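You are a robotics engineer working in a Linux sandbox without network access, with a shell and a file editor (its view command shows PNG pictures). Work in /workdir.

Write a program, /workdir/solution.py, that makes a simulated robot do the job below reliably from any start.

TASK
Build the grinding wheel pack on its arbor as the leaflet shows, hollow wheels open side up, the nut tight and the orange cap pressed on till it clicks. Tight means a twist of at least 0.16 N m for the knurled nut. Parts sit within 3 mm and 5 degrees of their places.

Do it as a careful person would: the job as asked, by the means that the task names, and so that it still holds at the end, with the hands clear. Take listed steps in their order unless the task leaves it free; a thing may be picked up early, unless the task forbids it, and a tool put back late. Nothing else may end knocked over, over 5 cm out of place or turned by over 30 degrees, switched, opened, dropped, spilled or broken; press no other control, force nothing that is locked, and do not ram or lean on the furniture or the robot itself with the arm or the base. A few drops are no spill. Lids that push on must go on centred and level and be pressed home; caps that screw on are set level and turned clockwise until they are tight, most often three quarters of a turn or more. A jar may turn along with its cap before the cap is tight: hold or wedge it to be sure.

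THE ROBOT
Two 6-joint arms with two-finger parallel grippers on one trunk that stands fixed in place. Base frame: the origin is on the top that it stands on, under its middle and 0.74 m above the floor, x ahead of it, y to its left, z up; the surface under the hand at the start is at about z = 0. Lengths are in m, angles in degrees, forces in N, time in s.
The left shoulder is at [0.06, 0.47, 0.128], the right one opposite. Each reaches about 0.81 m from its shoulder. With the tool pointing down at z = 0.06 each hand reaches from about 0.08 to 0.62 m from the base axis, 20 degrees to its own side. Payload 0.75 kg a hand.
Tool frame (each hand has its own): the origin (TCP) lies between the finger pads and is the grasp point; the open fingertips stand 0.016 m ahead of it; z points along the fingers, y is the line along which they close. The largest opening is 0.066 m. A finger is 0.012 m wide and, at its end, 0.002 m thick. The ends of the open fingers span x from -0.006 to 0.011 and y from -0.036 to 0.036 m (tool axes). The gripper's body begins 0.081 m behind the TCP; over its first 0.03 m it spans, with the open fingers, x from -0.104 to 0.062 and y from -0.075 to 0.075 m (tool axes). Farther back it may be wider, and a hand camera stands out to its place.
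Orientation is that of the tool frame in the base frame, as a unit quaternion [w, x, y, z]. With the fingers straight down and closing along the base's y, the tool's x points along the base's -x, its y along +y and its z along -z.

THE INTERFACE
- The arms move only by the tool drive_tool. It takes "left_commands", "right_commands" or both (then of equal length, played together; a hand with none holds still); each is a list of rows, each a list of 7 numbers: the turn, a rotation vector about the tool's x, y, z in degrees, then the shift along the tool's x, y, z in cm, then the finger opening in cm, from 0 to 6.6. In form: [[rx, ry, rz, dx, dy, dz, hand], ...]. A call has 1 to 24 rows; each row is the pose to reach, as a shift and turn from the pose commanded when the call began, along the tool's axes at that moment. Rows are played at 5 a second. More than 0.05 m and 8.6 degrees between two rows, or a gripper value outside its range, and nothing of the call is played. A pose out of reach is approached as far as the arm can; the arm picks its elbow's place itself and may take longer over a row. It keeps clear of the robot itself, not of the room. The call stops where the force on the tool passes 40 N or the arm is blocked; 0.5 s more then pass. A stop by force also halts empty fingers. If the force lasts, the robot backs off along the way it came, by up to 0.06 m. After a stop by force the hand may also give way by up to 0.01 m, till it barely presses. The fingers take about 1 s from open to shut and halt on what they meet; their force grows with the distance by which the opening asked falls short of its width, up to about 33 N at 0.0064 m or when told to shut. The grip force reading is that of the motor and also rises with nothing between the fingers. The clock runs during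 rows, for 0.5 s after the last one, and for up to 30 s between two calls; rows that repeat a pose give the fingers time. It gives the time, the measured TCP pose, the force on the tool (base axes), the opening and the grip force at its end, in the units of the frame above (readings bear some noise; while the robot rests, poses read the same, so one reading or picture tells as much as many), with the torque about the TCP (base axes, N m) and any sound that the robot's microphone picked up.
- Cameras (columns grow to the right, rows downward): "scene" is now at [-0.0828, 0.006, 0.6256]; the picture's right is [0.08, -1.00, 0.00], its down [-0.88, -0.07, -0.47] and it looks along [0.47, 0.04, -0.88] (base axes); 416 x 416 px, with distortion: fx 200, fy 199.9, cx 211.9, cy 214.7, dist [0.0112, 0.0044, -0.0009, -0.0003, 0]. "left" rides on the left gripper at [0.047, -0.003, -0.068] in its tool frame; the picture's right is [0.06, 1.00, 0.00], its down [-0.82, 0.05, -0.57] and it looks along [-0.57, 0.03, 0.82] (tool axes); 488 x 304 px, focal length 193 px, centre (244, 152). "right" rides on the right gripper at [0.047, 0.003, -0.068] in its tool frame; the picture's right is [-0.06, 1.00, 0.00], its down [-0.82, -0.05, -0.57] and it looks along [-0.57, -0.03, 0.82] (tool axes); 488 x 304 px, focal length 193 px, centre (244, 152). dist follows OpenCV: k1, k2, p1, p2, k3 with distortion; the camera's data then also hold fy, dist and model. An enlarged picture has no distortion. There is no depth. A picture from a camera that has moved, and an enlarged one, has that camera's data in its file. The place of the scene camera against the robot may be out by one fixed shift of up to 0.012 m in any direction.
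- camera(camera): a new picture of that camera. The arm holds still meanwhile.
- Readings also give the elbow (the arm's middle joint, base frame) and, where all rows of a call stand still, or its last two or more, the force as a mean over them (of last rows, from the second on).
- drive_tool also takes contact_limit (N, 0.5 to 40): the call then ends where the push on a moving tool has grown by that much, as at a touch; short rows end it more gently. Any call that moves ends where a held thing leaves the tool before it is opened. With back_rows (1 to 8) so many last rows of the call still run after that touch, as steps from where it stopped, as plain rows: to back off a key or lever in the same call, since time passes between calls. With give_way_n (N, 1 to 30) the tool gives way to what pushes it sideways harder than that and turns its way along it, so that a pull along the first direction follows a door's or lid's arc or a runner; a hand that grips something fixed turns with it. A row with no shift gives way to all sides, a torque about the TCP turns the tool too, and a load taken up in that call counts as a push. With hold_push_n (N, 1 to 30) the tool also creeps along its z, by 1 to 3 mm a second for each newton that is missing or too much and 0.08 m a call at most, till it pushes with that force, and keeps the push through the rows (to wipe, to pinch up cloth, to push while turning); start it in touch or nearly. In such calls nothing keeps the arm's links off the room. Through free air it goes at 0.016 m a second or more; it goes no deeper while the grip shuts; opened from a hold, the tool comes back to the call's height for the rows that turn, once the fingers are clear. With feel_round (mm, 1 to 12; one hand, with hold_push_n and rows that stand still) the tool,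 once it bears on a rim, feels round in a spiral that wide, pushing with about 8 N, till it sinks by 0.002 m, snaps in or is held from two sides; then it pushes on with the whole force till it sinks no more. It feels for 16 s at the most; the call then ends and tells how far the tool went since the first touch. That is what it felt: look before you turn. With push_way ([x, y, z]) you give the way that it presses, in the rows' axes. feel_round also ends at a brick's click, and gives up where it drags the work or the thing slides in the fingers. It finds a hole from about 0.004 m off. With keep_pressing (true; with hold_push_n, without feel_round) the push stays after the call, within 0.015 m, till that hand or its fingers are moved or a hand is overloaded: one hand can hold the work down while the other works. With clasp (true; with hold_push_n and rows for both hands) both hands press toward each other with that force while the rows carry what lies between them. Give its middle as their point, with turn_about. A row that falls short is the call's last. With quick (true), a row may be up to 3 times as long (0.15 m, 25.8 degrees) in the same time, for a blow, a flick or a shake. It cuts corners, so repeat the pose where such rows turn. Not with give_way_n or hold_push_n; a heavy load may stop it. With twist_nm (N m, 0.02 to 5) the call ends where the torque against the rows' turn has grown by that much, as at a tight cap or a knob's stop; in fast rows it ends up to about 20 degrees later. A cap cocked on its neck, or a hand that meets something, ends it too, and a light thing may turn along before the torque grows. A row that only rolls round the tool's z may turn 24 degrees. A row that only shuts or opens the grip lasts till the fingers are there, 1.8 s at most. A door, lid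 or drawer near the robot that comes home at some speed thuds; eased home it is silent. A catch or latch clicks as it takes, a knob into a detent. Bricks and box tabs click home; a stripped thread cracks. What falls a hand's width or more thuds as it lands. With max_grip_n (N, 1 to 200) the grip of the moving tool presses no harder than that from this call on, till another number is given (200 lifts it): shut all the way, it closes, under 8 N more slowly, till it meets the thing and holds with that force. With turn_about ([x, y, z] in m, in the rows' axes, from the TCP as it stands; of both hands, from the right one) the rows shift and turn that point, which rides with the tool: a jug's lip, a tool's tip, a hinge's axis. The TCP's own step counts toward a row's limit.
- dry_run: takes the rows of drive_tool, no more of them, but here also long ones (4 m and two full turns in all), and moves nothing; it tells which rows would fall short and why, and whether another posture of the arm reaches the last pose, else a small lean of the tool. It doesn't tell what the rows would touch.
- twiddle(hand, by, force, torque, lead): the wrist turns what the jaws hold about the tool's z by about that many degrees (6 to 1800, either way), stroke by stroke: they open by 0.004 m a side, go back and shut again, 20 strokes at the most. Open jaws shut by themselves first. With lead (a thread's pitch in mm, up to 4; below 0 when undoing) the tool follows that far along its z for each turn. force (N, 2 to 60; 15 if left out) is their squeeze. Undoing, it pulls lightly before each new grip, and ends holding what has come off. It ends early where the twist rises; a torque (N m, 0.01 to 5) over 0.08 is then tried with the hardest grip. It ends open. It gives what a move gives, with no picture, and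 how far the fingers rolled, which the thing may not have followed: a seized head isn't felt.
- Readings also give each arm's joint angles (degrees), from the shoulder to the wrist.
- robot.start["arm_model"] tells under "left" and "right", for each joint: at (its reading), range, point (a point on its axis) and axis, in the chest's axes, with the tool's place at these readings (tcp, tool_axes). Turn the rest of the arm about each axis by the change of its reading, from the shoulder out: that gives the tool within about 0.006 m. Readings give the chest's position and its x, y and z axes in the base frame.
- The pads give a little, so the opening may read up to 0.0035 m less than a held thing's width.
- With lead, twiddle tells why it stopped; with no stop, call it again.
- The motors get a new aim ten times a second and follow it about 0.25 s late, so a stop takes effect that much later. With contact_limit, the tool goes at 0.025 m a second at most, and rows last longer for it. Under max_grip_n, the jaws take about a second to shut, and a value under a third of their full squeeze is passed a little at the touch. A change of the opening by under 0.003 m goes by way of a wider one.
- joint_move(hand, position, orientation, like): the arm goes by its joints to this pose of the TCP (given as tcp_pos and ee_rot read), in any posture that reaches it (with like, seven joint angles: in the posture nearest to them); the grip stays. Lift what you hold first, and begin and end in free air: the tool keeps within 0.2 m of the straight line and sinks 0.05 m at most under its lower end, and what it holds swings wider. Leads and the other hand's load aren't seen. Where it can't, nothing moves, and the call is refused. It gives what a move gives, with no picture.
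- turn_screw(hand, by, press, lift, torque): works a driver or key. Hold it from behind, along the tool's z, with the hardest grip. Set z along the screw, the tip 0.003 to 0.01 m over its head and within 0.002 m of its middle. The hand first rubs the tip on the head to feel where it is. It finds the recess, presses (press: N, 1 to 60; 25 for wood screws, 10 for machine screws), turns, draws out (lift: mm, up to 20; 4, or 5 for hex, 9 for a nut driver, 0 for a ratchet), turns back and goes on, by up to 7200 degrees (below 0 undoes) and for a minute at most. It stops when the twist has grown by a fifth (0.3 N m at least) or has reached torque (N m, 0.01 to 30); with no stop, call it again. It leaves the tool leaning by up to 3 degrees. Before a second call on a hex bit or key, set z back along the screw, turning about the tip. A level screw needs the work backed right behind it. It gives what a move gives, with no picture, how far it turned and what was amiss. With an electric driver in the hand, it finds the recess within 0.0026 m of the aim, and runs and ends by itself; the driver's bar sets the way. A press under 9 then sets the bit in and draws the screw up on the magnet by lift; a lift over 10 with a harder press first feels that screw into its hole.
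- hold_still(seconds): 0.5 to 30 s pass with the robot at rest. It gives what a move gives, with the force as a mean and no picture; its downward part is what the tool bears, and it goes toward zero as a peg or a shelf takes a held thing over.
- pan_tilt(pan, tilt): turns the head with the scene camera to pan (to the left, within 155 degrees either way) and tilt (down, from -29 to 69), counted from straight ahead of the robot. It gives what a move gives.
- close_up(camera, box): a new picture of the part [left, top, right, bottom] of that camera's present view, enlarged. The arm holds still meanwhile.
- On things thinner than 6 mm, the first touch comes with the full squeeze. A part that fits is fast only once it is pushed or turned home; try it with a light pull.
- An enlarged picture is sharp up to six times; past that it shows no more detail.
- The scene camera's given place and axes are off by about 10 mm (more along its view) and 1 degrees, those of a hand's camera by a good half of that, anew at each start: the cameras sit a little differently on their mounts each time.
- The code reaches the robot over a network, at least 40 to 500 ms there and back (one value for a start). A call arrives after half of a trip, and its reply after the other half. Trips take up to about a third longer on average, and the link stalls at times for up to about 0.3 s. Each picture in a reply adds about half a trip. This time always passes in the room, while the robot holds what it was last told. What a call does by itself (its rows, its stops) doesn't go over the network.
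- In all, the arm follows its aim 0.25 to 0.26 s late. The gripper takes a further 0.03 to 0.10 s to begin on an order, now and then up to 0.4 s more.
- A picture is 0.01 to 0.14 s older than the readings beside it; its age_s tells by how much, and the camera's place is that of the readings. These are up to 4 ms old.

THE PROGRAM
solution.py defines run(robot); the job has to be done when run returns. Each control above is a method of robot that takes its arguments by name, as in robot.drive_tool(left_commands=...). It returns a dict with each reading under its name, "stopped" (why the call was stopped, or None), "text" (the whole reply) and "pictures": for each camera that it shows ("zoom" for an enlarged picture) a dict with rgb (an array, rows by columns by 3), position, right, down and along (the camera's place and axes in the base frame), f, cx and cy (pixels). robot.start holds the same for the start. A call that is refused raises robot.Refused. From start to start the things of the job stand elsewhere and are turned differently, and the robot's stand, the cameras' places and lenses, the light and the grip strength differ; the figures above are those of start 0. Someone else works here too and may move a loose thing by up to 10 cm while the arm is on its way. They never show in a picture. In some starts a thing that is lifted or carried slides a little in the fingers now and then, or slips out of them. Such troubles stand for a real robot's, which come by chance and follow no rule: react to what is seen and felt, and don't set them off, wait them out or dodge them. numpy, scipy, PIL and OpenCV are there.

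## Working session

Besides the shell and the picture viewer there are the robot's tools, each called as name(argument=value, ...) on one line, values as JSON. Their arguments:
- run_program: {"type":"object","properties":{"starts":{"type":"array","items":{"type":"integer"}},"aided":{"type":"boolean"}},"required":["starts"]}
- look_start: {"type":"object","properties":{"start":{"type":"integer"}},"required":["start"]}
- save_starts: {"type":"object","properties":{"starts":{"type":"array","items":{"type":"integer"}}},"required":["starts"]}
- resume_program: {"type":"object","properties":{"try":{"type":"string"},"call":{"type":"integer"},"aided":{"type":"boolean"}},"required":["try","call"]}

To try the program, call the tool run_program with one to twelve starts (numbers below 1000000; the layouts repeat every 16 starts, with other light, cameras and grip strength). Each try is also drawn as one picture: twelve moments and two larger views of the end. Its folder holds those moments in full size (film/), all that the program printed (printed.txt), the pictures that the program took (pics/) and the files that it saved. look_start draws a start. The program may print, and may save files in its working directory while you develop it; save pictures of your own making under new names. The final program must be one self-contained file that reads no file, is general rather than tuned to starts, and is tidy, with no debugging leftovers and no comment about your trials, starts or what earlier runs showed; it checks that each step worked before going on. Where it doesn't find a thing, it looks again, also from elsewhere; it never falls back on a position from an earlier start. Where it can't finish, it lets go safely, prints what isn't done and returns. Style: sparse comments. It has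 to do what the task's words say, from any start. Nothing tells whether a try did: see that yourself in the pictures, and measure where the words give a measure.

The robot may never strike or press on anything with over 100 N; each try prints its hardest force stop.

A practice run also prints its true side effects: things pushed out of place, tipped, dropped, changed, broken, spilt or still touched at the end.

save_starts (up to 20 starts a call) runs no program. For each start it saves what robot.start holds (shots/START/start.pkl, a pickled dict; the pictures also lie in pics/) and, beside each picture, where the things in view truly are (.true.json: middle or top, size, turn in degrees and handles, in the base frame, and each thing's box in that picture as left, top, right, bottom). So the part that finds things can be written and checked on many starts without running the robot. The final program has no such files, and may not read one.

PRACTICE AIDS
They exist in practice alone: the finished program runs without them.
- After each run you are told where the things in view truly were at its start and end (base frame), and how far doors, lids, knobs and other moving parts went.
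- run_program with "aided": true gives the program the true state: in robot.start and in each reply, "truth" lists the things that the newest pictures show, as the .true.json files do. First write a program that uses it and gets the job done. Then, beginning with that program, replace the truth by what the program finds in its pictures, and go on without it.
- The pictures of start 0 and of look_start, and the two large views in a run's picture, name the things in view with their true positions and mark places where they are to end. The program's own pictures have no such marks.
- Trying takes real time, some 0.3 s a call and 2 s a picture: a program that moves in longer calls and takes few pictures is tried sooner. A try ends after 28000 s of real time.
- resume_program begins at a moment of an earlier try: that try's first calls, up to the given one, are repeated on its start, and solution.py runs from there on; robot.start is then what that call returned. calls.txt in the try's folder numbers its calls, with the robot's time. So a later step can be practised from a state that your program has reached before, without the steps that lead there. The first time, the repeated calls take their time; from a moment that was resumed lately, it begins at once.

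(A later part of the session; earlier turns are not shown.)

```bash
cd /workdir; cat dev/h_job.py
```

```text
from g_plan import *  # DEV

TILES = grid([0.0, 0.22, 0.44], [0.39, 0.13, -0.13, -0.39], [0.01])
SPOTS = grid([0.0, 0.14, 0.28, 0.42], [0.08, -0.08, 0.22, -0.22, 0.36, -0.36], [0])
VIEWPOINTS = [(0, 0, 0.05), (60, 25, 0), (-60, 5, 0.02), (0, 30, 0.02), (30, 10, 0.06), (-30, 20, 0.03)]
NUT_GRIP = NUT.height + 1 * MM  # the TCP's height over the nut's foot
TIGHT = 0.27  # N m; well over the 0.16 that is asked, as the reading bears friction


class Job:
    def __init__(self, robot):
        self.robot, self.room, self.step = robot, Room(), 0
        self.arms, self.head = [Arm(robot, side) for side in ("left", "right")], Head(robot)
        self.plan = Planner(self.room, self.arms)
        self.doubted, self.released, self.spins, self.strokes = [], False, False, 0

    # Moving about

    def travel(self, arm, goal):
        """Takes an arm to a posture, with the other one out of the way."""
        for other in self.arms:
            if other is not arm:
                self.park(other)
        self.swing(arm, goal)

    def swing(self, arm, goal):
        if goal is None:
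            raise Trouble("a pose is out of reach")
        if arm.follow(arm.chain(joints)[0] for joints in self.plan.route(arm, goal)):
            raise Trouble("the arm was stopped on its way")

    def park(self, arm):
        if not arm.parked:
            self.swing(arm, arm.reach(arm.home))

    def withdraw(self, arm, distance=0.05, skip=None):
        """Draws the hand back the way that keeps it clearest of things."""
        start, options = arm.pose, []
        for way in (Z, unit(Z - start.z), -start.z):
            joints = [arm.solve(start.shifted(way * distance * share), arm.posture)
                      for share in (0.15, 0.3, 0.5, 0.75, 1)]
            if joints[-1] is not None and joints[-1][2] > 15:
                gaps = [min(self.room.gaps(arm, j, arm.opening, arm.load, skip)) for j in joints]
                options.append((np.minimum(gaps, 6 * MM).sum() + 0.01 * gaps[-1], start.shifted(way * distance)))
        if options:
            arm.move(max(options, key=lambda option: option[0])[1])
        elif distance > 0.01:
            self.withdraw(arm, 0.7 * distance, skip)

    # Finding things

    def spot_arbor(self):
        """A picture of the arbor by the head, and its pose as that shows it."""
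        shape = self.room.stack
        shifts = grid(np.arange(-0.06, 0.06, 0.003), np.arange(-0.14, 0.14, 0.003), [-0.03, 0, 0.03])
        for y in (0, 0.25, -0.25):
            wide = self.head.look(np.array([0.22, y, 0.03]), 0.19)
            for guess in search(wide, shape, [Pose(p=[x, y, 0]) for x in (0.12, 0.22, 0.32)], shifts, 2):
                view = self.head.look(guess(Z * 0.07), 0.1)
                score, seen = find_arbor(view, shape, guess, 0.012, 0.03, 0, 40)
                note('scene arbor', score, seen.p / MM, turn_of(seen.R))  # DEV
                if score > 0.45:
                    return view, seen
        raise Trouble("the arbor isn't to be seen")

    def sight_arbor(self, arm, known):
        """The arbor's match and its pose in the frame of a hand's camera. Till it is known, a wide look leads."""
        room, guess = self.room, self.room.arbor
        if not known:
            wide = arm.look(guess(Z * 0.09), 0.14)
            score, pose = find_arbor(wide, room.stack, guess, 0.075, 0.016, 4, 4)
            note('  wide', arm.side, score, pose.p / MM, turn_of(pose.R))  # DEV
            guess, known = (pose, True) if score > FAIR else (guess, False)
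        view = arm.look(guess(Z * 0.09), 0.075)
        score, pose = find_arbor(view, room.stack, guess, *((0.02, 0.008, 0, 0) if known else (0.035, 0.016, 4, 4)))
        note('  sighting', arm.side, score, pose.p / MM, turn_of(pose.R)); shot('arbor', view, (room.stack, pose))  # DEV
        return score, view.pose.inv @ pose

    def tune(self, arm, sightings, yaw):
        """Adds this hand's sightings of the arbor from several sides, and fits the arms to them."""
        room, count, heading = self.room, 0, arm.heading(self.room.arbor.p)
        for roll, lean, short in VIEWPOINTS:
            point = room.arbor(Z * 0.225) - turn(Z * heading) @ X * short
            self.travel(arm, arm.reach_any(Pose(facing_down(heading, lean + more) @ turn(Z * roll), point)
                                           for more in range(0, 25, 5)))
            score, seen = self.sight_arbor(arm, count > 0)
            if score > SURE:
                sightings.append((arm, arm.joints, seen))
                room.arbor = calibrate(self.arms, sightings, room.arbor, yaw)
                count += 1
            if count == 3:
                break
        if count < 2:
            raise Trouble("a hand camera doesn't show the arbor")

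    def set_up(self):
        """Finds the arbor and tunes the cameras and arms on it."""
        for arm in self.arms:
            self.park(arm)
            if not any(arm.find_mount() for _ in range(2)):
                raise Trouble("a hand camera doesn't show its fingers")
        view, seen = self.spot_arbor()
        yaw, sightings = turn_of(seen.R)[2], []
        levelled = seen.turned(swing(seen.z, Z), view.pose.p).p * [1, 1, 0]
        self.room.arbor = Pose(turn(Z * yaw), (levelled + view.on_level(view.project(seen.p), 0)) / 2)
        for arm in self.arms:
            self.tune(arm, sightings, yaw)
        self.head.error = self.room.arbor @ seen.inv @ self.head.error
        self.survey()

    def survey(self):
        """Looks over the whole table with the head."""
        for arm in self.arms:
            self.park(arm)
        room, view = self.room, self.head.look(np.array([0.3, 0, 0.06]), 0.46)
        room.leaflet = find_leaflet(view)
        room.boards = find_boards(view)
        room.pegs = [peg for board in room.boards for peg in board(PEGS)
                     if sample(view.tint("wood"), view.project(peg + circle(7 * MM, 8))).mean() < 0.75]
        note('leaflet', room.leaflet.p / MM, match(view, LEAFLET, room.leaflet)[0], 'boards', [b.p / MM for b in room.boards], len(room.pegs))  # DEV
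        views = [room.blank(self.head.look(point, 0.16)) for point in TILES]
        room.things = [thing for thing in room.things
                       if not room.in_sight(view.pose.p, thing.pose.p, thing.part.radius)]
        self.take_note(find_parts(views, PACK[self.step:]))

    def take_note(self, fits):
        """Keeps the likeliest places of the parts still wanted. A place counts for less each time it has misled."""
        things, kept = list(self.room.things), []
        for score, part, pose in fits:
            doubts = sum(kind is part and norm(point - pose.p) < 0.02 for kind, point in self.doubted)
            things.append(Thing(part, pose, score * 0.8 ** doubts))
        for thing in sorted(things, key=lambda thing: -thing.trust):
            if sum(other.part is thing.part for other in kept) < PACK[self.step:].count(thing.part) \
                    and not any(overlap(thing.part, thing.pose.p, other.part, other.pose.p) for other in kept):
                kept.append(thing)
                if thing not in self.room.things: note('  found', thing.part.name, thing.trust, thing.pose.p / MM, angle(thing.pose.z, Z))  # DEV
        self.room.things = kept

    def seek(self, parts, beyond=()):
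        """Looks with the hands for what the head doesn't show well: where it may be, round the arbor, and beyond."""
        room = self.room
        behind = unit((room.arbor.p - camera_pose(self.head.lens).p) * [1, 1, 0])
        points = [room.arbor.p + turn(Z * way) @ behind * out
                  for way, out in ((0, 0.07), (0, 0.14), (90, 0.07), (-90, 0.07), (180, 0.07))]
        points, visited = [*points, *beyond], []
        while points:
            found = [thing.part for thing in room.things if thing.trust >= FAIR]
            if all(found.count(part) >= parts.count(part) for part in parts):
                return
            unsure = [thing.pose.p * [1, 1, 0] for thing in room.things if thing.part in parts and thing.trust < FAIR]
            unsure = [point for point in unsure if all(norm(point - other) > 0.025 for other in visited)]
            point = (unsure or points).pop(0)
            visited.append(point)
            spot = self.plan.vantage(point + 0.01 * Z, 0.02)
            if spot:
                self.travel(*spot)
                view = room.blank(spot[0].look(point + 0.01 * Z, 0.09))
                shot('seek', view)  # DEV
                self.take_note(find_parts([view], PACK[self.step:]))

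    def find(self, part):
        def likeliest():
            things = [thing for thing in self.room.things if thing.part is part]
            return max(things, key=lambda thing: thing.trust, default=None)

        if not likeliest():
            self.survey()
        self.seek([part], SPOTS)
        if not likeliest():
            raise Trouble("it isn't to be seen")
        return likeliest()

    def rested(self, view, part, pose):
        """The pose with the part resting on what is under it: level, if the picture bears that out."""
        fits = [(likeness(view, part, pose), self.room.grounded(part, pose, view.pose.p))]
        for floor in (0, 10 * MM, 18 * MM):
            point = view.on_level(view.project(pose.p), floor + part.height / 2)
            if abs(self.room.support(point) - floor) < MM and abs(point[2] - pose.p[2]) < 12 * MM:
                level = upright(point, Z * np.sign(pose.z[2]))
                level = locate(view, part.shape, level, 2 * MM, 0, (np.array([20, 20, 0.4]) * MM, 0.1))
                on_peg = floor > 15 * MM and angle(level.z, pose.z) < 12
                fits.append((likeness(view, part, level) + (0.5 if on_peg else 0.06), level))
        return max(fits, key=lambda fit: fit[0])[1]

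    def inspect(self, arm, thing):
        """Takes a first close look at a thing and at the boards beside it."""
        part, room = thing.part, self.room
        view = arm.look(thing.pose.p, part.radius + 0.035)
        score, pose = fit_part(view, part, thing.pose.p, 0.02, 8 * MM)
        alike = locate(view, part.shape, thing.pose, 0.02, 8 * MM, (16 * MM, 6))
        note('  inspect', part.name, score, angle(pose.z, Z), 'alike', likeness(view, part, alike), angle(alike.z, Z))  # DEV
        if likeness(view, part, alike) > score - 0.05:
            score, pose = likeness(view, part, alike), alike
        note('    rival', rivalry(view, part, pose), (pose.p - thing.pose.p) / MM); shot('far', view, (part.shape, pose))  # DEV
        if score < max(FAINT, rivalry(view, part, pose) - 0.04):
            self.doubted.append((part, thing.pose.p))
            room.things.remove(thing)
            raise Trouble("it isn't where it was seen")
        for i, board in enumerate(room.boards):
            if box_gap(board.inv(pose.p[None]), (-75, -115, 0), (75, 115, 30))[0] < 0.03:
                slack = np.array([3, 3, 0.05]) * MM, [0.02, 0.02, 0.5]
                room.boards[i] = refine(view, BOARD, board, [10, 6, 3, 2], slack)
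        thing.pose = self.rested(view, part, same_end(part, pose, thing.pose))
        note('    rested', thing.pose.p / MM, angle(thing.pose.z, Z), likeness(view, part, thing.pose))  # DEV

    def track(self, arm, thing, reach):
        """Follows a thing from close by, where its size also tells how far off it is."""
        part = thing.part
        view = arm.look(thing.pose.p, part.radius + 0.015)
        level = abs(thing.pose.z[2]) > 0.999
        pose = locate(view, part.shape, thing.pose, reach, 4 * MM, (4 * MM, 0.7 if level else 6))
        score = likeness(view, part, pose)
        note('  track', score, match(view, part.shape, pose)[0], (pose.p - thing.pose.p) / MM, angle(pose.z, thing.pose.z)); shot('near', view, (part.shape, pose))  # DEV
        if score < 0.8 * FAINT:
            self.room.things.remove(thing)
            raise Trouble("it has gone from its place")
        thing.pose = Pose(thing.pose.R, pose.p) if level else pose

    def check_load(self, arm):
        """Makes sure of the held part, and of how it sits in the fingers. Gives the picture."""
        load, part = arm.load, arm.load.part
        if arm.opening < 0.5 * min(2 * part.radius, part.height):
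            raise Trouble("it slipped out of the fingers")
        expected = arm.pose @ load.pose
        view = arm.look(expected.p - 0.01 * Z, 0.045)
        pose = refine(view, part.shape, expected, [4, 3, 2, 1.5, 1, 1], (0.6 * MM, 1))
        score = likeness(view, part, pose)
        other, moved = fit_part(view, part, expected.p, 10 * MM, 4 * MM, score < 0.45)
        moved = same_end(part, refine(view, part.shape, moved, [2, 1.5, 1, 1], (5 * MM, 10)), expected)
        note('  in hand', score, (arm.pose.inv @ pose).p / MM, angle(pose.z, expected.z), 'free', other, (arm.pose.inv @ moved).p / MM, angle(moved.z, expected.z), 'was', load.pose.p / MM, arm.opening / MM)  # DEV
        if other > score + 0.05 and (moved.z @ expected.z > 0 or not part.hollow):
            pose = moved
        shot('held', view, (part.shape, pose))  # DEV
        load.pose = arm.pose.inv @ pose
        return view

    # Handling parts

    def approach(self, thing):
        """Brings a hand before a thing, looking anew until grasp and picture agree. Gives the arm and the grasp."""
        arm, steady = None, False
        for looks in range(5):
            choice = self.plan.grasp(thing, self.step, arm) or self.plan.grasp(thing, self.step, arm, 0)
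            if choice:
                chosen, grip = choice
                standoff = backed(grip, STANDOFF)
                note('  grasp', chosen.side, 'lean', angle(grip.z, -Z), angle(grip.z, -thing.pose.z), chosen.reach(grip))  # DEV
                if chosen is arm and arm.pose.near(standoff, 0.025, 12):
                    return arm, grip
                self.travel(chosen, chosen.reach(standoff))
                if chosen is arm and steady:
                    return arm, grip
                arm = chosen
            else:
                spot = None if arm else self.plan.vantage(thing.pose.p, thing.part.radius)
                if not spot:
                    raise Trouble("the fingers can't get at it")
                arm = spot[0]
                self.travel(*spot)
            before = thing.pose
            self.inspect(arm, thing)
            steady = looks and norm(thing.pose.p - before.p) < 3 * MM and abs(thing.pose.z @ before.z) > 0.99
        raise Trouble("it gives no steady picture")

    def pick(self, thing):
        """Lifts a thing; gives the arm that holds it."""
        part = thing.part
        arm, grip = self.approach(thing)
        arm.aim = spread_for(part)
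        arm.move(backed(grip, 0.028))
        for reach in (10 * MM, 4 * MM):
            before = thing.pose.p
            self.track(arm, thing, reach)
            grip = grip.shifted(thing.pose.p - before)
            if reach > 5 * MM:
                arm.settle(backed(grip, 0.024), 1.5 * MM, 5 * MM, 2, grip.z)
< truncated lines 277-317 >
...t is held too awkwardly."""
        part, room = arm.load.part, self.room
        for _ in range(4):
            way = self.plan.mounting(arm, self.step, arm.load)
            if not way:
                return None
            if not arm.pose.near(way[1], 0.015, 8):
                self.travel(arm, arm.reach(way[1]))
            view = self.check_load(arm)
            held = arm.pose @ arm.load.pose
            seen = refine(view, room.stack, room.arbor, [4, 3, 2, 1.5, 1, 1], (2 * MM, 0.2), (part.shape, held))
            note('  arbor offset', (seen(Z * TIP) - room.arbor(Z * TIP)) / MM, match(view, room.stack, seen, (part.shape, held))[0]); shot('over', view, (room.stack, seen, (part.shape, held)))  # DEV
            lean = swing(held.z * np.sign(held.z[2]), Z)
            top = arm.pose.turned(lean, held.p).shifted(seen(Z * (TIP + part.height / 2)) - held.p)
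            if norm(turn_of(lean)) < 8 and norm((top.p - arm.pose.p)[:2]) < 8 * MM:
                arm.settle(top.shifted(7 * MM * Z), 1.2 * MM, 3 * MM, 4)
                note('  over tip', (arm.pose.p - top.p) / MM, arm.force)  # DEV
                return top, (way[2] @ arm.load.pose).p[2] - part.height / 2
        raise Trouble("it doesn't keep still in the fingers")

    def wriggle(self, arm, goal, axis):
        """Goes down to a pose while twisting to and fro about the axis, as over a step in the shaft."""
        heights = np.arange(0, (arm.pose.p - goal.p)[2] - 0.6 * MM, 1.2 * MM)[::-1]
        return arm.follow((goal.shifted(Z * height).turned(turn(Z * 8 * np.sin(i * np.pi / 4)), axis)
                           for i, height in enumerate(heights, 1)), contact_limit=18)

    def thread_on(self, arm, top, lowest):
        """Lowers the held part onto the arbor and lets it go. False if it doesn't go over the tip."""
        part, width = arm.load.part, arm.opening

        def foot():
            return TIP + (arm.pose.p - top.p)[2]

        def lower(height, twisting=False):
            goal = top.shifted(Z * (max(height, lowest) - TIP))
            for _ in range(3):
                if (arm.pose.p - goal.p)[2] > 2.5 * MM and abs(arm.opening - width) < MM and arm.force[2] < 16:
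                    if twisting:
                        self.wriggle(arm, goal, (top @ arm.load.pose).p)
                    else:
                        arm.move(goal, 0.008, contact_limit=18)
                    note('  lowered', twisting, max(height, lowest) / MM, foot() / MM, (arm.pose.p - top.p)[:2] / MM, arm.force, arm.opening / MM)  # DEV

        lower(TIP - 14 * MM, part in (NUT, CAP))
        if arm.opening < part.radius:
            raise Trouble("it slipped out of the fingers")
        if foot() > TIP - (3.5 if part is CAP else 6) * MM:
            arm.ease()
            arm.move(top.shifted(HOVER * Z))
            return False
        if part is CAP:
            self.press_cap(arm)
        elif part is NUT:
            lower(seat_of(self.step) + THREAD, True)
        else:
            lower(SHOULDER + 6 * MM)
            lower(SHOULDER - 14 * MM, True)
            if foot() < SHOULDER - 7 * MM:
                lower(lowest)
        self.let_go(arm, release_for(self.step))
        self.released = True
        self.leave_arbor(arm)
        return True

    def press_cap(self, arm):
        start = arm.pose.p
        for _ in range(25):
            if self.clicked() or arm.force[2] > 26 or norm(arm.pose.p - start) > 10 * MM or arm.nudge(-3 * MM * Z):
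                break
            note('   press', (arm.pose.p - self.room.arbor.p) / MM, arm.force)  # DEV

    def clicked(self):
        return any("snap" in arm.sounds for arm in self.arms)

    def leave_arbor(self, arm):
        clear = arm.pose.shifted(Z * max(TIP + 0.03 - arm.pose.p[2], 0.015))
        if arm.move(clear) or arm.pose.p[2] < clear.p[2] - 6 * MM:
            arm.move(clear)

    def over_arbor(self, opening, roll=0):
        """Brings the nearer hand over the arbor, as upright as it can stand there."""
        arbor = self.room.arbor
        arm = min(self.arms, key=lambda arm: norm(arm.shoulder - arbor.p))
        turns = [facing_down(arm.heading(arbor.p), lean) @ turn(Z * roll) for lean in range(0, 30, 4)]
        self.travel(arm, arm.reach_any(Pose(R, arbor(Z * (TIP + 0.032))) for R in turns))
        arm.fingers(opening)
        return arm, turns[0]

    def on_arbor(self, arm):
        """How well the part of this step shows on the arbor, seated or caught higher up, and the place of its foot."""
        part, room = PACK[self.step], self.room
        seat, screen = seat_of(self.step) + part.height / 2, (room.stack, room.arbor)
        view = arm.look(room.arbor(Z * max(seat, (seat + SHOULDER) / 2)), 0.055)
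        heights = np.arange(max(seat - 3 * MM, SHOULDER - 8 * MM), TIP + part.height / 2 + 2 * MM, 1.5 * MM)
        poses = sorted((Pose(p=room.arbor(Z * height)) for height in heights),
                       key=lambda pose: -match(view, part.shape, pose, screen, 3)[0])
        fits = [refine(view, part.shape, pose, [3, 2, 1.5, 1, 1], (np.array([1, 1, 5]) * MM, 1), screen)
                for pose in poses[:4] + [Pose(p=room.arbor(Z * seat))]]
        fits += [locate(view, part.shape, pose, 3 * MM, 0, (3 * MM, 10), screen) for pose in poses[:2]]
        score, pose = max(((likeness(view, part, pose, screen), pose) for pose in fits), key=lambda fit: fit[0])
        note('  on arbor', score, (pose.p - room.arbor(Z * seat)) / MM, angle(pose.z, Z), 'at seat', likeness(view, part, fits[4], screen)); shot('seated', view, (part.shape, pose, screen))  # DEV
        return score, pose.p - Z * part.height / 2

    def fit_on(self):
        """Gets the part of this step onto the arbor."""
        part = PACK[self.step]
        if self.released and self.on_arbor(self.over_arbor(OPEN)[0])[0] > FAINT:
            if not self.spins:
                return
            self.take_off()
        self.released, self.spins, self.strokes = False, False, 0
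        for _ in range(4):
            arm = self.pick(self.find(part))
            self.arms[0].sounds = self.arms[1].sounds = ""
            for _ in range(4):
                place = self.line_up(arm)
                if not place:
                    break
                if self.thread_on(arm, *place):
                    return
            self.set_down(arm)
        raise Trouble("it can't be got over the arbor's tip")

    def seat(self):
        """Makes sure that the part has slid right down; where it hangs, the fingertips help it on."""
        part, arbor = PACK[self.step], self.room.arbor
        rest = seat_of(self.step) + THREAD * (part is NUT)
        above = [arm for arm in self.arms if norm((arm.pose.p - arbor.p)[:2]) < 0.03]
        arm = above[0] if above else self.over_arbor(OPEN)[0]
        for roll in (90, 0, 45, -45, None):
            score, foot = self.on_arbor(arm)
            if score > 0.7 * FAINT and foot[2] < max(rest + 2.5 * MM, SHOULDER - 16 * MM):
                return
            if roll is None:
                raise Trouble("it isn't seen to sit in its place")
            arm, R = self.over_arbor(0.024, roll)
            if score > 0.7 * FAINT or roll == 45:
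                hanging = foot[2] + part.rise if score > 0.7 * FAINT else TIP
                tips = max(rest + part.rise - 3 * MM, min(hanging - 12 * MM, SHOULDER - 5 * MM))
                goal = Pose(R, arbor(Z * tips) - R @ FINGERTIPS)
                arm.settle(goal.shifted(Z * (max(TIP, hanging) + 6 * MM - tips)))
                arm.move(goal.shifted(Z * (hanging + 6 * MM - tips)), 0.008, contact_limit=18)
                for _ in range(3):
                    if (arm.pose.p - goal.p)[2] > 2.5 * MM and arm.force[2] < 12:
                        self.wriggle(arm, goal, arbor.p)
                        note('  helped on', (arm.pose.p - goal.p) / MM, arm.force)  # DEV
                arm.ease()
                self.leave_arbor(arm)
                arm.fingers(0.05)

    def take_off(self):
        """Lifts a nut that doesn't catch the thread off the arbor, and sets it down to be turned over."""
        arm, R = self.over_arbor(0.04)
        arm.settle(Pose(R, self.on_arbor(arm)[1] + Z * NUT_GRIP), 1.2 * MM, 2 * MM, 3)
        arm.fingers(0)
        if not arm.spans(NUT) or arm.move(arm.pose.shifted(15 * MM * Z), 0.008, contact_limit=25):
            self.let_go(arm, 0.04)
            raise Trouble("it neither gets tight nor comes off")
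        arm.load = Thing(NUT, Pose(p=Z * (NUT_GRIP - NUT.height / 2)))
        self.leave_arbor(arm)
        self.check_load(arm)
        self.set_down(arm)

    def tighten(self, arm, idle, wanted):
        """Turns the gripped nut in small steps; gives the highest twist beyond that of the idle wrist."""
        width, twist = arm.opening, 0
        for _ in range(16):
            if twist >= wanted or arm.opening < width - 1.5 * MM or arm.roll(4):
                break
            twist = max(twist, arm.torque[2] - idle)
            note('   twist', arm.posture[5], arm.torque[2] * 10, idle * 10, arm.opening / MM)  # DEV
        return twist

    def screw_down(self):
        """Runs the nut down stroke by stroke, and tightens it with a fresh grip once it resists.
        False if it has slid down without catching the thread."""
        arm, R = self.over_arbor(0.04, -150)
        seat, idle, snug, wanted = seat_of(self.step), [], False, TIGHT
        for _ in range(24):
            score, foot = self.on_arbor(arm)
            if score < FAINT or not seat - 3 * MM < foot[2] < seat + THREAD + 4 * MM:
                foot = self.room.arbor(Z * (seat + THREAD / 2))
            elif foot[2] < seat + THREAD / 2 and not snug and not 0 < self.strokes < 18:
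                return False
            centre = foot + Z * NUT_GRIP
            arm.settle(Pose(R, centre), 1.2 * MM, 2 * MM, 3)
            arm.roll(5)
            idle.append(arm.torque[2])
            arm.fingers(0)
            if not arm.spans(NUT):
                raise Trouble("the fingers don't get hold of it")
            start, twist = arm.posture[5], 0
            self.strokes += 1
            if snug:
                twist = self.tighten(arm, np.median(idle), wanted)
                snug = twist > TIGHT / 2
            else:
                snug = bool(arm.roll(250, 11, twist_nm=0.1))
                idle += [] if snug else [arm.torque[2]]
            note('  stroke', start, arm.posture[5], np.array(idle[-2:]) * 10, arm.force, snug, (arm.pose.p - centre) / MM)  # DEV
            self.let_go(arm, 0.04)
            if not arm.settle(Pose(arm.pose.R, centre), 3 * MM, 4 * MM, 3):
                raise Trouble("the hand doesn't stay over it")
            if twist >= wanted:
                self.leave_arbor(arm)
                if self.on_arbor(arm)[1][2] > seat + 5 * MM:
                    raise Trouble("it is tight but stands too high")
                return True
            if twist > TIGHT / 2:
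                wanted = max(wanted - 0.03, 0.21)
            arm.roll(-abs(arm.posture[5] - start) - 5)
        raise Trouble("it doesn't get tight")

    def click_cap(self):
        """Presses on the cap with shut fingers, unless it has clicked already."""
        if not self.clicked():
            arm, R = self.over_arbor(0.008)
            foot = max(self.on_arbor(arm)[1][2], seat_of(self.step))
            arm.settle(Pose(R, self.room.arbor(Z * (foot + CAP.height + 3 * MM)) - R @ FINGERTIPS))
            self.press_cap(arm)
            arm.ease()
            self.leave_arbor(arm)
            if not self.clicked():
                raise Trouble("it doesn't click")
        self.seat()

    # The whole job

    def make_safe(self):
        """Leaves both hands empty and clear of things."""
        for arm in self.arms:
            if arm.load:
                arm.fingers(0)
                if arm.opening > 5 * MM:
                    self.set_down(arm)
                else:
                    arm.load, self.released = None, True
            if not arm.parked:
                arm.ease()
                arm.fingers(max(arm.aim, arm.opening + 5 * MM))
                self.withdraw(arm)

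    def persist(self, action, tries, recover=()):
        """Repeats an action that runs into trouble, after setting things right."""
        for attempt in range(tries):
            try:
                for remedy in recover if attempt else ():
                    remedy()
                return action()
            except (Trouble, ValueError, self.robot.Refused):
                import sys, traceback; note('TROUBLE', sys.exc_info()[1] if sys.exc_info()[0] is Trouble else traceback.format_exc())  # DEV
                if attempt == tries - 1:
                    raise

    def note_failure(self):
        """Has the next grasp come from another side."""
        self.plan.failed += [arm.pose.R for arm in self.arms if not arm.parked]

    def add_part(self):
        part = PACK[self.step]
        for _ in range(4):
            self.persist(self.fit_on, 12, [self.note_failure, self.make_safe, self.survey])
            self.persist(self.click_cap if part is CAP else self.seat, 3, [self.make_safe])
            self.spins = part is NUT and not self.persist(self.screw_down, 3, [self.make_safe])
            if not self.spins:
                return
            note('SPINS')  # DEV
        raise Trouble("it doesn't catch the thread")

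    def build(self):
        self.persist(self.set_up, 3, [self.make_safe])
        self.persist(lambda: self.seek(PACK), 2, [self.make_safe])
        while self.step < len(PACK):
            note('STEP', self.step, PACK[self.step].name)  # DEV
            self.persist(self.add_part, 2, [self.make_safe, self.survey])
            self.step += 1
            self.room.stack, self.plan.failed, self.doubted, self.released = Arbor.after(self.step), [], [], False
        for arm in self.arms:
            self.persist(lambda: self.park(arm), 3, [self.make_safe])

    def unload(self):
        """Lowers what is still held till it touches something, and lets it go."""
        for arm in self.arms:
            if arm.load:
                lowest = arm.pose(arm.load.pose(arm.load.part.hull))[:, 2].min()
                arm.move(arm.pose.shifted(-lowest * Z), 0.008, contact_limit=12)
                self.let_go(arm, spread_for(arm.load.part))

    def give_up(self, reason):
        left = ", ".join(part.name for part in PACK[self.step:])
        print(f"Not done: {left or 'taking the hands clear'} ({reason}).")
        try:
            self.persist(self.make_safe, 2, [self.unload])
            for arm in self.arms:
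                self.park(arm)
        except Exception as trouble:
            print(f"The hands aren't parked ({trouble}).")


def run(robot):
    job = Job(robot)
    try:
        job.build()
        print("The pack is built, the nut is tight and the cap has clicked.")
    except Exception as trouble:
        job.give_up(trouble)
```

```bash
cd /workdir; sed -n 270,325p dev/h_job.py; cat dev/dbg.py; cat tmp/sum.sh; cat tmp/drops.py
```

```text
        arm.move(backed(grip, 0.028))
        for reach in (10 * MM, 4 * MM):
            before = thing.pose.p
            self.track(arm, thing, reach)
            grip = grip.shifted(thing.pose.p - before)
            if reach > 5 * MM:
                arm.settle(backed(grip, 0.024), 1.5 * MM, 5 * MM, 2, grip.z)
                arm.move(backed(grip, 2 * MM), 0.008, contact_limit=22)
        arm.settle(grip, 1.2 * MM, 1.5 * MM, 3)
        note('  at grip', (arm.pose.p - grip.p) / MM, arm.force)  # DEV
        if norm(arm.pose.p - grip.p) > 4 * MM:
            raise Trouble("the fingers don't get round it")
        arm.fingers(0)
        held = arm.pose.inv @ thing.pose
        note('  shut', arm.opening / MM, held.p / MM)  # DEV
        self.room.things.remove(thing)
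        if not arm.spans(part):
            arm.fingers(spread_for(part))
            raise Trouble("the fingers didn't get hold of it")
        arm.load = Thing(part, Pose(swing(held.z, held.z * [1, 0, 1]) @ held.R, held.p * [1, 0, 1]))
        arm.move(arm.pose.shifted(0.014 * Z))
        self.withdraw(arm, 0.03)
        self.check_load(arm)
        return arm

    def set_down(self, arm):
        part, tool = arm.load.part, self.plan.resting(arm, self.step)
        self.travel(arm, arm.reach(tool.shifted(0.04 * Z)))
        arm.move(tool.shifted(6 * MM * Z))
        arm.move(tool, 0.004, contact_limit=15)
        arm.settle(tool, 3 * MM, 1.5 * MM, 1)
        thing = Thing(part, arm.pose @ arm.load.pose)
        note('  set down', thing.pose.p / MM, angle(thing.pose.z, Z), arm.force)  # DEV
        self.let_go(arm, spread_for(part))
        self.room.things.insert(0, thing)
        self.withdraw(arm, 0.06, thing)
        self.inspect(arm, thing)

    def let_go(self, arm, opening):
        arm.ease()
        arm.fingers(opening)
        arm.load = None

    # Work at the arbor

    def line_up(self, arm):
        """Brings the held part over the arbor's tip. Gives the tool's pose with the part's foot at the tip's
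        height, and the lowest that the foot may go; None if the part is held too awkwardly."""
        part, room = arm.load.part, self.room
        for _ in range(4):
            way = self.plan.mounting(arm, self.step, arm.load)
            if not way:
                return None
            if not arm.pose.near(way[1], 0.015, 8):
                self.travel(arm, arm.reach(way[1]))
            view = self.check_load(arm)
import pickle, sys, os, time, cv2, numpy as np
np.set_printoptions(precision=1,suppress=True,linewidth=220)
class S: f=None; n=0; calls=0; t=0; robot=None; on=True
def note(*a):
    if S.f is None: S.f=open('out.txt','w') if S.robot else sys.stdout
    print(f'[{S.calls} {S.t:.0f}s]',*[round(float(x),2) if isinstance(x,(float,np.floating)) else x for x in a],file=S.f,flush=True)
def shot(name,view,*things):
    if not S.robot: return
    from b_fit import visible
    sc=2
    im=cv2.resize(view.rgb[...,::-1],None,fx=sc,fy=sc,interpolation=cv2.INTER_CUBIC)
    fr=cv2.resize(view.free,None,fx=sc,fy=sc); cs,_=cv2.findContours(np.uint8(fr<0.5),cv2.RETR_LIST,cv2.CHAIN_APPROX_SIMPLE); cv2.drawContours(im,cs,-1,(255,255,0),1)
    for t in things:
        shape,pose=t[:2]; p,tg=visible(view,shape,pose,t[2] if len(t)>2 else None); uv,n=view.lines(pose(p),tg@pose.R.T); s=view.support(uv,n,1.0)
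        for (u,v),q in zip(uv,s):
            if abs(u)<5000 and abs(v)<5000: cv2.circle(im,(int((u*sc-0.5)*16),int((v*sc-0.5)*16)),16,(0,255,0) if q>0.3 else (255,0,255),-1,cv2.LINE_AA,4)
    os.makedirs('dbg',exist_ok=True); S.n+=1
    cv2.imwrite(f'dbg/{S.calls:04d}_{name.replace(" ","_")}.jpg',im,[1,85])
def keep(name,obj):
    if not S.robot: return
    os.makedirs('keep',exist_ok=True); pickle.dump(obj,open(f'keep/{S.calls:04d}_{name.replace(" ","_")}.pkl','wb'))
class Logged:
    def __init__(s,robot):
        s.r=robot; s.start=robot.start; s.Refused=robot.Refused; s.f=open('log.pk','wb'); pickle.dump(('start',{},robot.start),s.f); S.robot=s; S.f=None; S.calls=0; s.truth=robot.start.get('truth')
    def __getattr__(s,name):
        def f(**k):
            r=getattr(s.r,name)(**k); S.calls+=1; S.t=r.get('time_s',S.t)
            if 'truth' in r: s.truth=r['truth']
            q=dict(r)
            if q.get('pictures'): q['pictures']={a:{k2:v for k2,v in b.items() if k2!='rgb'} for a,b in q['pictures'].items()}
            pickle.dump((name,k,q),s.f); s.f.flush()
            return r
        return f
def load(run):
    f=open(run+'/log.pk','rb'); out=[]
    try:
        while 1: out.append(pickle.load(f))
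    except EOFError: return out
def save_job(job):
    st=dict(step=job.step,arbor=job.room.arbor,leaflet=job.room.leaflet,boards=job.room.boards,pegs=job.room.pegs,err=job.head.error,
            things=[(t.part.name,t.pose) for t in job.room.things],
            arms=[dict(offsets=a.offsets,mount=a.mount,first_mount=a.first_mount,slack=a.slack,aim=a.aim,reply={k:v for k,v in a.reply.items() if k!='pictures'},joints=a.joints) for a in job.arms],calls=S.calls)
    keep('job',st); note('saved')
def load_job(robot,run,first=None,which=-1):
    import glob,h_job as J
    st=pickle.load(open(sorted(glob.glob(run+'/keep/*_job.pkl'))[which],'rb')); now=robot.start; robot.start=load(first or run)[0][2]; job=J.Job(robot); r=job.room
    job.step=st['step']; r.arbor,r.leaflet,r.boards,r.pegs,job.head.error=st['arbor'],st['leaflet'],st['boards'],st['pegs'],st['err']; r.stack=J.Arbor.after(job.step)
    r.things=[J.Thing(next(p for p in J.PACK if p.name==n),P) for n,P in st['things']]
    for a,d in zip(job.arms,st['arms']):
        for k,v in d.items(): setattr(a,k,v)
        a.read(now)
    return job
def keep_views(job):
    import d_arm
    f=open('views.pk','wb')
    def wrap(cls):
        look=getattr(cls,'look0',None) or cls.look; cls.look0=look
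        def mylook(s,point,radius):
            v=look(s,point,radius); fr=sys._getframe(1); fr=fr.f_back if fr.f_code.co_name.startswith('<') else fr; kind=fr.f_code.co_name; L=fr.f_locals; room=job.room
            d=dict(kind=kind,call=S.calls,step=job.step,arbor=room.arbor,boards=list(room.boards),pegs=list(room.pegs),leaflet=room.leaflet,
                   view=dict(png=cv2.imencode('.png',v.rgb)[1],f=v.f,cx=v.centre[0],cy=v.centre[1],R=v.pose.R,p=v.pose.p,free=np.packbits(v.free>0)))
            if 'thing' in L: d.update(part=L['thing'].part.name,pose=L['thing'].pose)
            if kind=='check_load': d.update(part=L['part'].name,pose=L['expected'])
            pickle.dump(d,f); f.flush(); return v
        cls.look=mylook
    wrap(d_arm.Arm); wrap(d_arm.Head)
def views(run,kind=None):
    from b_fit import View,Pose
    f=open(run+'/views.pk','rb')
    while 1:
        try: d=pickle.load(f)
        except EOFError: return
        if kind and d['kind'] not in kind: continue
        w=d['view']; w['rgb']=cv2.imdecode(w['png'],1); v=View(w,Pose(w['R'],w['p'])); v.free=np.float32(np.unpackbits(w['free'])[:v.free.size].reshape(v.free.shape)); d['view']=v
        yield d
#!/bin/bash
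# brief of runs
for r in "$@"; do echo "== $r"; grep -e TROUBLE -e DROP -e heard -e Error -e helped -e "set down" -e "stopped" -e STEP $r/out.txt | awk '/STEP/{s=$0;next}{if(s!=""){print s;s=""};print}' | cut -c1-130 | head -${N:-25}; tail -1 $r/out.txt; done
import sys; sys.path.insert(0,'/workdir/dev')
from h_job import *
from dbg import Logged, save_job, keep_views
import traceback
def run(robot):
    job=Job(Logged(robot)); keep_views(job)
    rng=np.random.default_rng(int(abs(robot.start['left_tcp_pos'][0])*1e4)); done=set()
    follow=getattr(Arm,'follow0',None) or Arm.follow; Arm.follow0=follow
    def myfollow(arm,path,**o):
        path=list(path)
        if arm.load and job.step not in done and len(path)>5 and not o and sys._getframe(1).f_code.co_name=='swing':
            done.add(job.step)
            if rng.random()<0.6:
                k=int(rng.integers(1,max(2,len(path)*2//3))); follow(arm,path[:k]); note('DROP',arm.load.part.name,arm.pose.p/MM)
                arm.fingers(arm.opening+0.008); arm.fingers(0); return 'left'
        return follow(arm,path,**o)
    Arm.follow=myfollow
    try:
        job.build(); print('done')
    except Exception as e:
        note(traceback.format_exc()); print('FAILED',job.step,repr(e))
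    save_job(job)
```

run_program(starts=[101,117])

```text
start 101: the program ran to its end; ended at 693 s after 417 calls; force stops 0; side effects: none; picture: runs/035_start101/film.png
truly, at the start (base frame, m): back flange middle [0.286, -0.139, 0.023], turned -91.0 degrees; flat grinding wheel middle [0.233, 0.091, 0.023], turned -87.0 degrees; short spacer middle [0.305, 0.255, 0.023], turned -87.0 degrees; pointed grinding wheel middle [0.309, 0.175, 0.023], turned -87.0 degrees; long spacer middle [0.388, 0.273, 0.01], turned -12.0 degrees; dish grinding wheel middle [0.143, 0.279, 0.007], turned 86.0 degrees; short spacer middle [0.364, -0.221, 0.023], turned -91.0 degrees; cup grinding wheel middle [0.188, -0.359, 0.01], turned -168.0 degrees; clamp collar middle [0.229, 0.171, 0.023], turned -87.0 degrees; knurled nut middle [0.289, -0.052, 0.02], turned -39.0 degrees; thread cap middle [0.396, -0.039, 0.008], turned 177.0 degrees; peg board middle [0.269, 0.173, 0.012], turned -87.0 degrees; peg board middle [0.324, -0.22, 0.012], turned -91.0 degrees; work shorts middle [0.139, -0.752, 0.032], its own corners (two of the hem, then the upper outer ends) [[0.095, -0.744, 0.001], [0.105, -0.857, 0.001], [0.214, -0.866, 0.006], [0.235, -0.745, 0.002]], the middle of its top edge [0.172, -0.827, 0.001], 19% lying open
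truly, at the end (base frame, m): back flange middle [0.267, -0.01, 0.049], turned -31.0 degrees; flat grinding wheel middle [0.267, -0.01, 0.058], turned -130.0 degrees; short spacer middle [0.267, -0.01, 0.068], turned 10.0 degrees; pointed grinding wheel middle [0.267, -0.01, 0.078], turned -106.0 degrees; long spacer middle [0.267, -0.01, 0.093], turned -45.0 degrees; dish grinding wheel middle [0.267, -0.01, 0.109], turned -34.0 degrees; short spacer middle [0.267, -0.01, 0.115], turned -178.0 degrees; cup grinding wheel middle [0.267, -0.01, 0.13], turned -8.0 degrees; clamp collar middle [0.267, -0.01, 0.133], turned -53.0 degrees; knurled nut middle [0.267, -0.01, 0.148], turned -86.0 degrees; thread cap middle [0.267, -0.01, 0.169], turned -110.0 degrees; peg board middle [0.324, -0.22, 0.012], turned -91.0 degrees; peg board middle [0.269, 0.173, 0.012], turned -87.0 degrees; shipping label middle [0.425, 0.755, 0.075], turned -90.0 degrees; work shorts middle [0.139, -0.752, 0.032], its own corners (two of the hem, then the upper outer ends) [[0.095, -0.744, 0.001], [0.105, -0.857, 0.001], [0.214, -0.866, 0.006], [0.235, -0.745, 0.002]], the middle of its top edge [0.172, -0.827, 0.001], 19% lying open; label feeder middle [0.451, 0.755, 0.038], turned -90.0 degrees
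done

start 117: the program ran to its end; ended at 774 s after 430 calls; force stops 0; side effects: none; picture: runs/035_start117/film.png
truly, at the start (base frame, m): back flange middle [0.286, -0.139, 0.023], turned -91.0 degrees; flat grinding wheel middle [0.233, 0.091, 0.023], turned -87.0 degrees; short spacer middle [0.305, 0.255, 0.023], turned -87.0 degrees; pointed grinding wheel middle [0.309, 0.175, 0.023], turned -87.0 degrees; long spacer middle [0.388, 0.273, 0.01], turned -11.0 degrees; dish grinding wheel middle [0.143, 0.279, 0.007], turned 86.0 degrees; short spacer middle [0.365, -0.221, 0.023], turned -91.0 degrees; cup grinding wheel middle [0.188, -0.359, 0.01], turned -167.0 degrees; clamp collar middle [0.229, 0.171, 0.023], turned -87.0 degrees; knurled nut middle [0.289, -0.052, 0.02], turned -39.0 degrees; thread cap middle [0.396, -0.039, 0.008], turned 177.0 degrees; peg board middle [0.269, 0.173, 0.012], turned -87.0 degrees; peg board middle [0.325, -0.22, 0.012], turned -91.0 degrees; wheel pack leaflet middle [0.578, -0.092, 0.133], turned -89.0 degrees
truly, at the end (base frame, m): back flange middle [0.267, -0.01, 0.049], turned -40.0 degrees; flat grinding wheel middle [0.267, -0.01, 0.058], turned -123.0 degrees; short spacer middle [0.267, -0.01, 0.115], turned -19.0 degrees; pointed grinding wheel middle [0.267, -0.01, 0.078], turned -168.0 degrees; long spacer middle [0.267, -0.01, 0.093], turned -40.0 degrees; dish grinding wheel middle [0.267, -0.01, 0.109], turned -45.0 degrees; short spacer middle [0.267, -0.01, 0.068], turned 171.0 degrees; cup grinding wheel middle [0.267, -0.01, 0.13], turned 80.0 degrees; clamp collar middle [0.267, -0.01, 0.133], turned 154.0 degrees; knurled nut middle [0.267, -0.01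, 0.148], turned -90.0 degrees; thread cap middle [0.267, -0.01, 0.169], turned -128.0 degrees; peg board middle [0.324, -0.22, 0.012], turned -91.0 degrees; peg board middle [0.269, 0.174, 0.012], turned -87.0 degrees; shipping label middle [0.425, 0.755, 0.075], turned -90.0 degrees; work shorts middle [0.14, -0.752, 0.032], its own corners (two of the hem, then the upper outer ends) [[0.095, -0.744, 0.001], [0.106, -0.857, 0.001], [0.215, -0.866, 0.006], [0.235, -0.745, 0.002]], the middle of its top edge [0.172, -0.827, 0.001], 19% lying open; label feeder middle [0.451, 0.755, 0.038], turned -90.0 degrees
done
```

```bash
cd /workdir; for r in runs/035_*; do echo $r; grep -e wide -e sighting -e "scene arbor" $r/out.txt | head -12; done; N=12 tmp/sum.sh runs/035*; sed -n 515,540p runs/032_start105/calls.txt | cut -c1-150; ls runs/033_start105/keep runs/034*
```

```text
runs/035_start101
[6 6s] scene arbor 0.59 [237.8 -30.1   4.3] [-1.6  1.9  0.1]
[8 11s]   wide left 0.6 [284.5   7.6   0.8] [ 3.6 -2.1  1.4]
[9 11s]   sighting left 0.62 [284.5   7.6   0.8] [ 3.5 -2.1  1.4]
[11 16s]   sighting left 0.59 [266.4 -21.2   0.9] [-0.2  0.2 -0.2]
[14 23s]   sighting left 0.62 [274.3 -15.7  -0.7] [ 0.  -0.1 -0. ]
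[17 31s]   wide right 0.52 [264.   -4.7   0.3] [-0.2 -0.5  2.7]
[18 31s]   sighting right 0.58 [264.   -4.5  -0.2] [-0.2 -0.5  2.7]
[20 36s]   sighting right 0.54 [281.7 -17.7  -0.5] [-0.6 -0.8 -0.3]
[23 42s]   sighting right 0.6 [273.3 -12.9   0.2] [-0.3 -0.6 -0.4]
runs/035_start117
[6 7s] scene arbor 0.6 [283.8 -12.2   5.6] [-0.8 -0.3  0.1]
[8 14s]   wide left 0.57 [282.6   6.8  -1.1] [ 3.6 -2.1  1.3]
[9 14s]   sighting left 0.57 [282.6   6.6  -1.2] [ 3.6 -2.   1.2]
[11 19s]   sighting left 0.58 [263.9 -20.8   0.2] [-0.3  0.4  0.1]
[14 25s]   sighting left 0.62 [273.2 -17.2  -0.9] [-0.2  0.1  0. ]
[17 34s]   wide right 0.55 [264.9  -5.1   0.7] [-0.2 -0.5  2.9]
[18 34s]   sighting right 0.62 [264.8  -5.3   0.8] [-0.2 -0.5  2.9]
[20 40s]   sighting right 0.58 [280.4 -16.7  -1.6] [-0.6 -0.8 -0.2]
[23 46s]   sighting right 0.63 [276.8 -10.7   0. ] [-0.2 -0.8 -0.3]
== runs/035_start101
[389 646s] STEP 10 orange cap
[411 684s]    heard snap
[417 693s] saved
== runs/035_start117
[90 158s] STEP 2 short spacer
[92 166s] TROUBLE it isn't where it was seen
[405 733s] STEP 10 orange cap
[425 766s]    heard snap
[430 774s] saved
515 989.5 s drive_tool
516 990.5 s drive_tool
517 992.4 s drive_tool
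518 992.7 s close_up
519 993.9 s drive_tool
520 995.3 s drive_tool
521 996.3 s drive_tool
522 997.5 s drive_tool
523 997.8 s close_up
524 1003.1 s drive_tool
525 1006.5 s drive_tool
526 1006.8 s close_up
527 1008.1 s drive_tool
528 1009.1 s drive_tool
529 1014.5 s drive_tool
530 1016.8 s drive_tool
531 1019.0 s drive_tool
532 1020.2 s drive_tool
533 1020.5 s close_up
534 1025.7 s drive_tool
535 1030.5 s drive_tool
536 1032.0 s drive_tool
537 1033.2 s drive_tool
538 1033.5 s close_up
539 1034.9 s drive_tool
540 1035.9 s drive_tool
runs/033_start105/keep:
0443_job.pkl

runs/034_start105:
calls.txt
film
film.png
pics
printed.txt
solution.py
```

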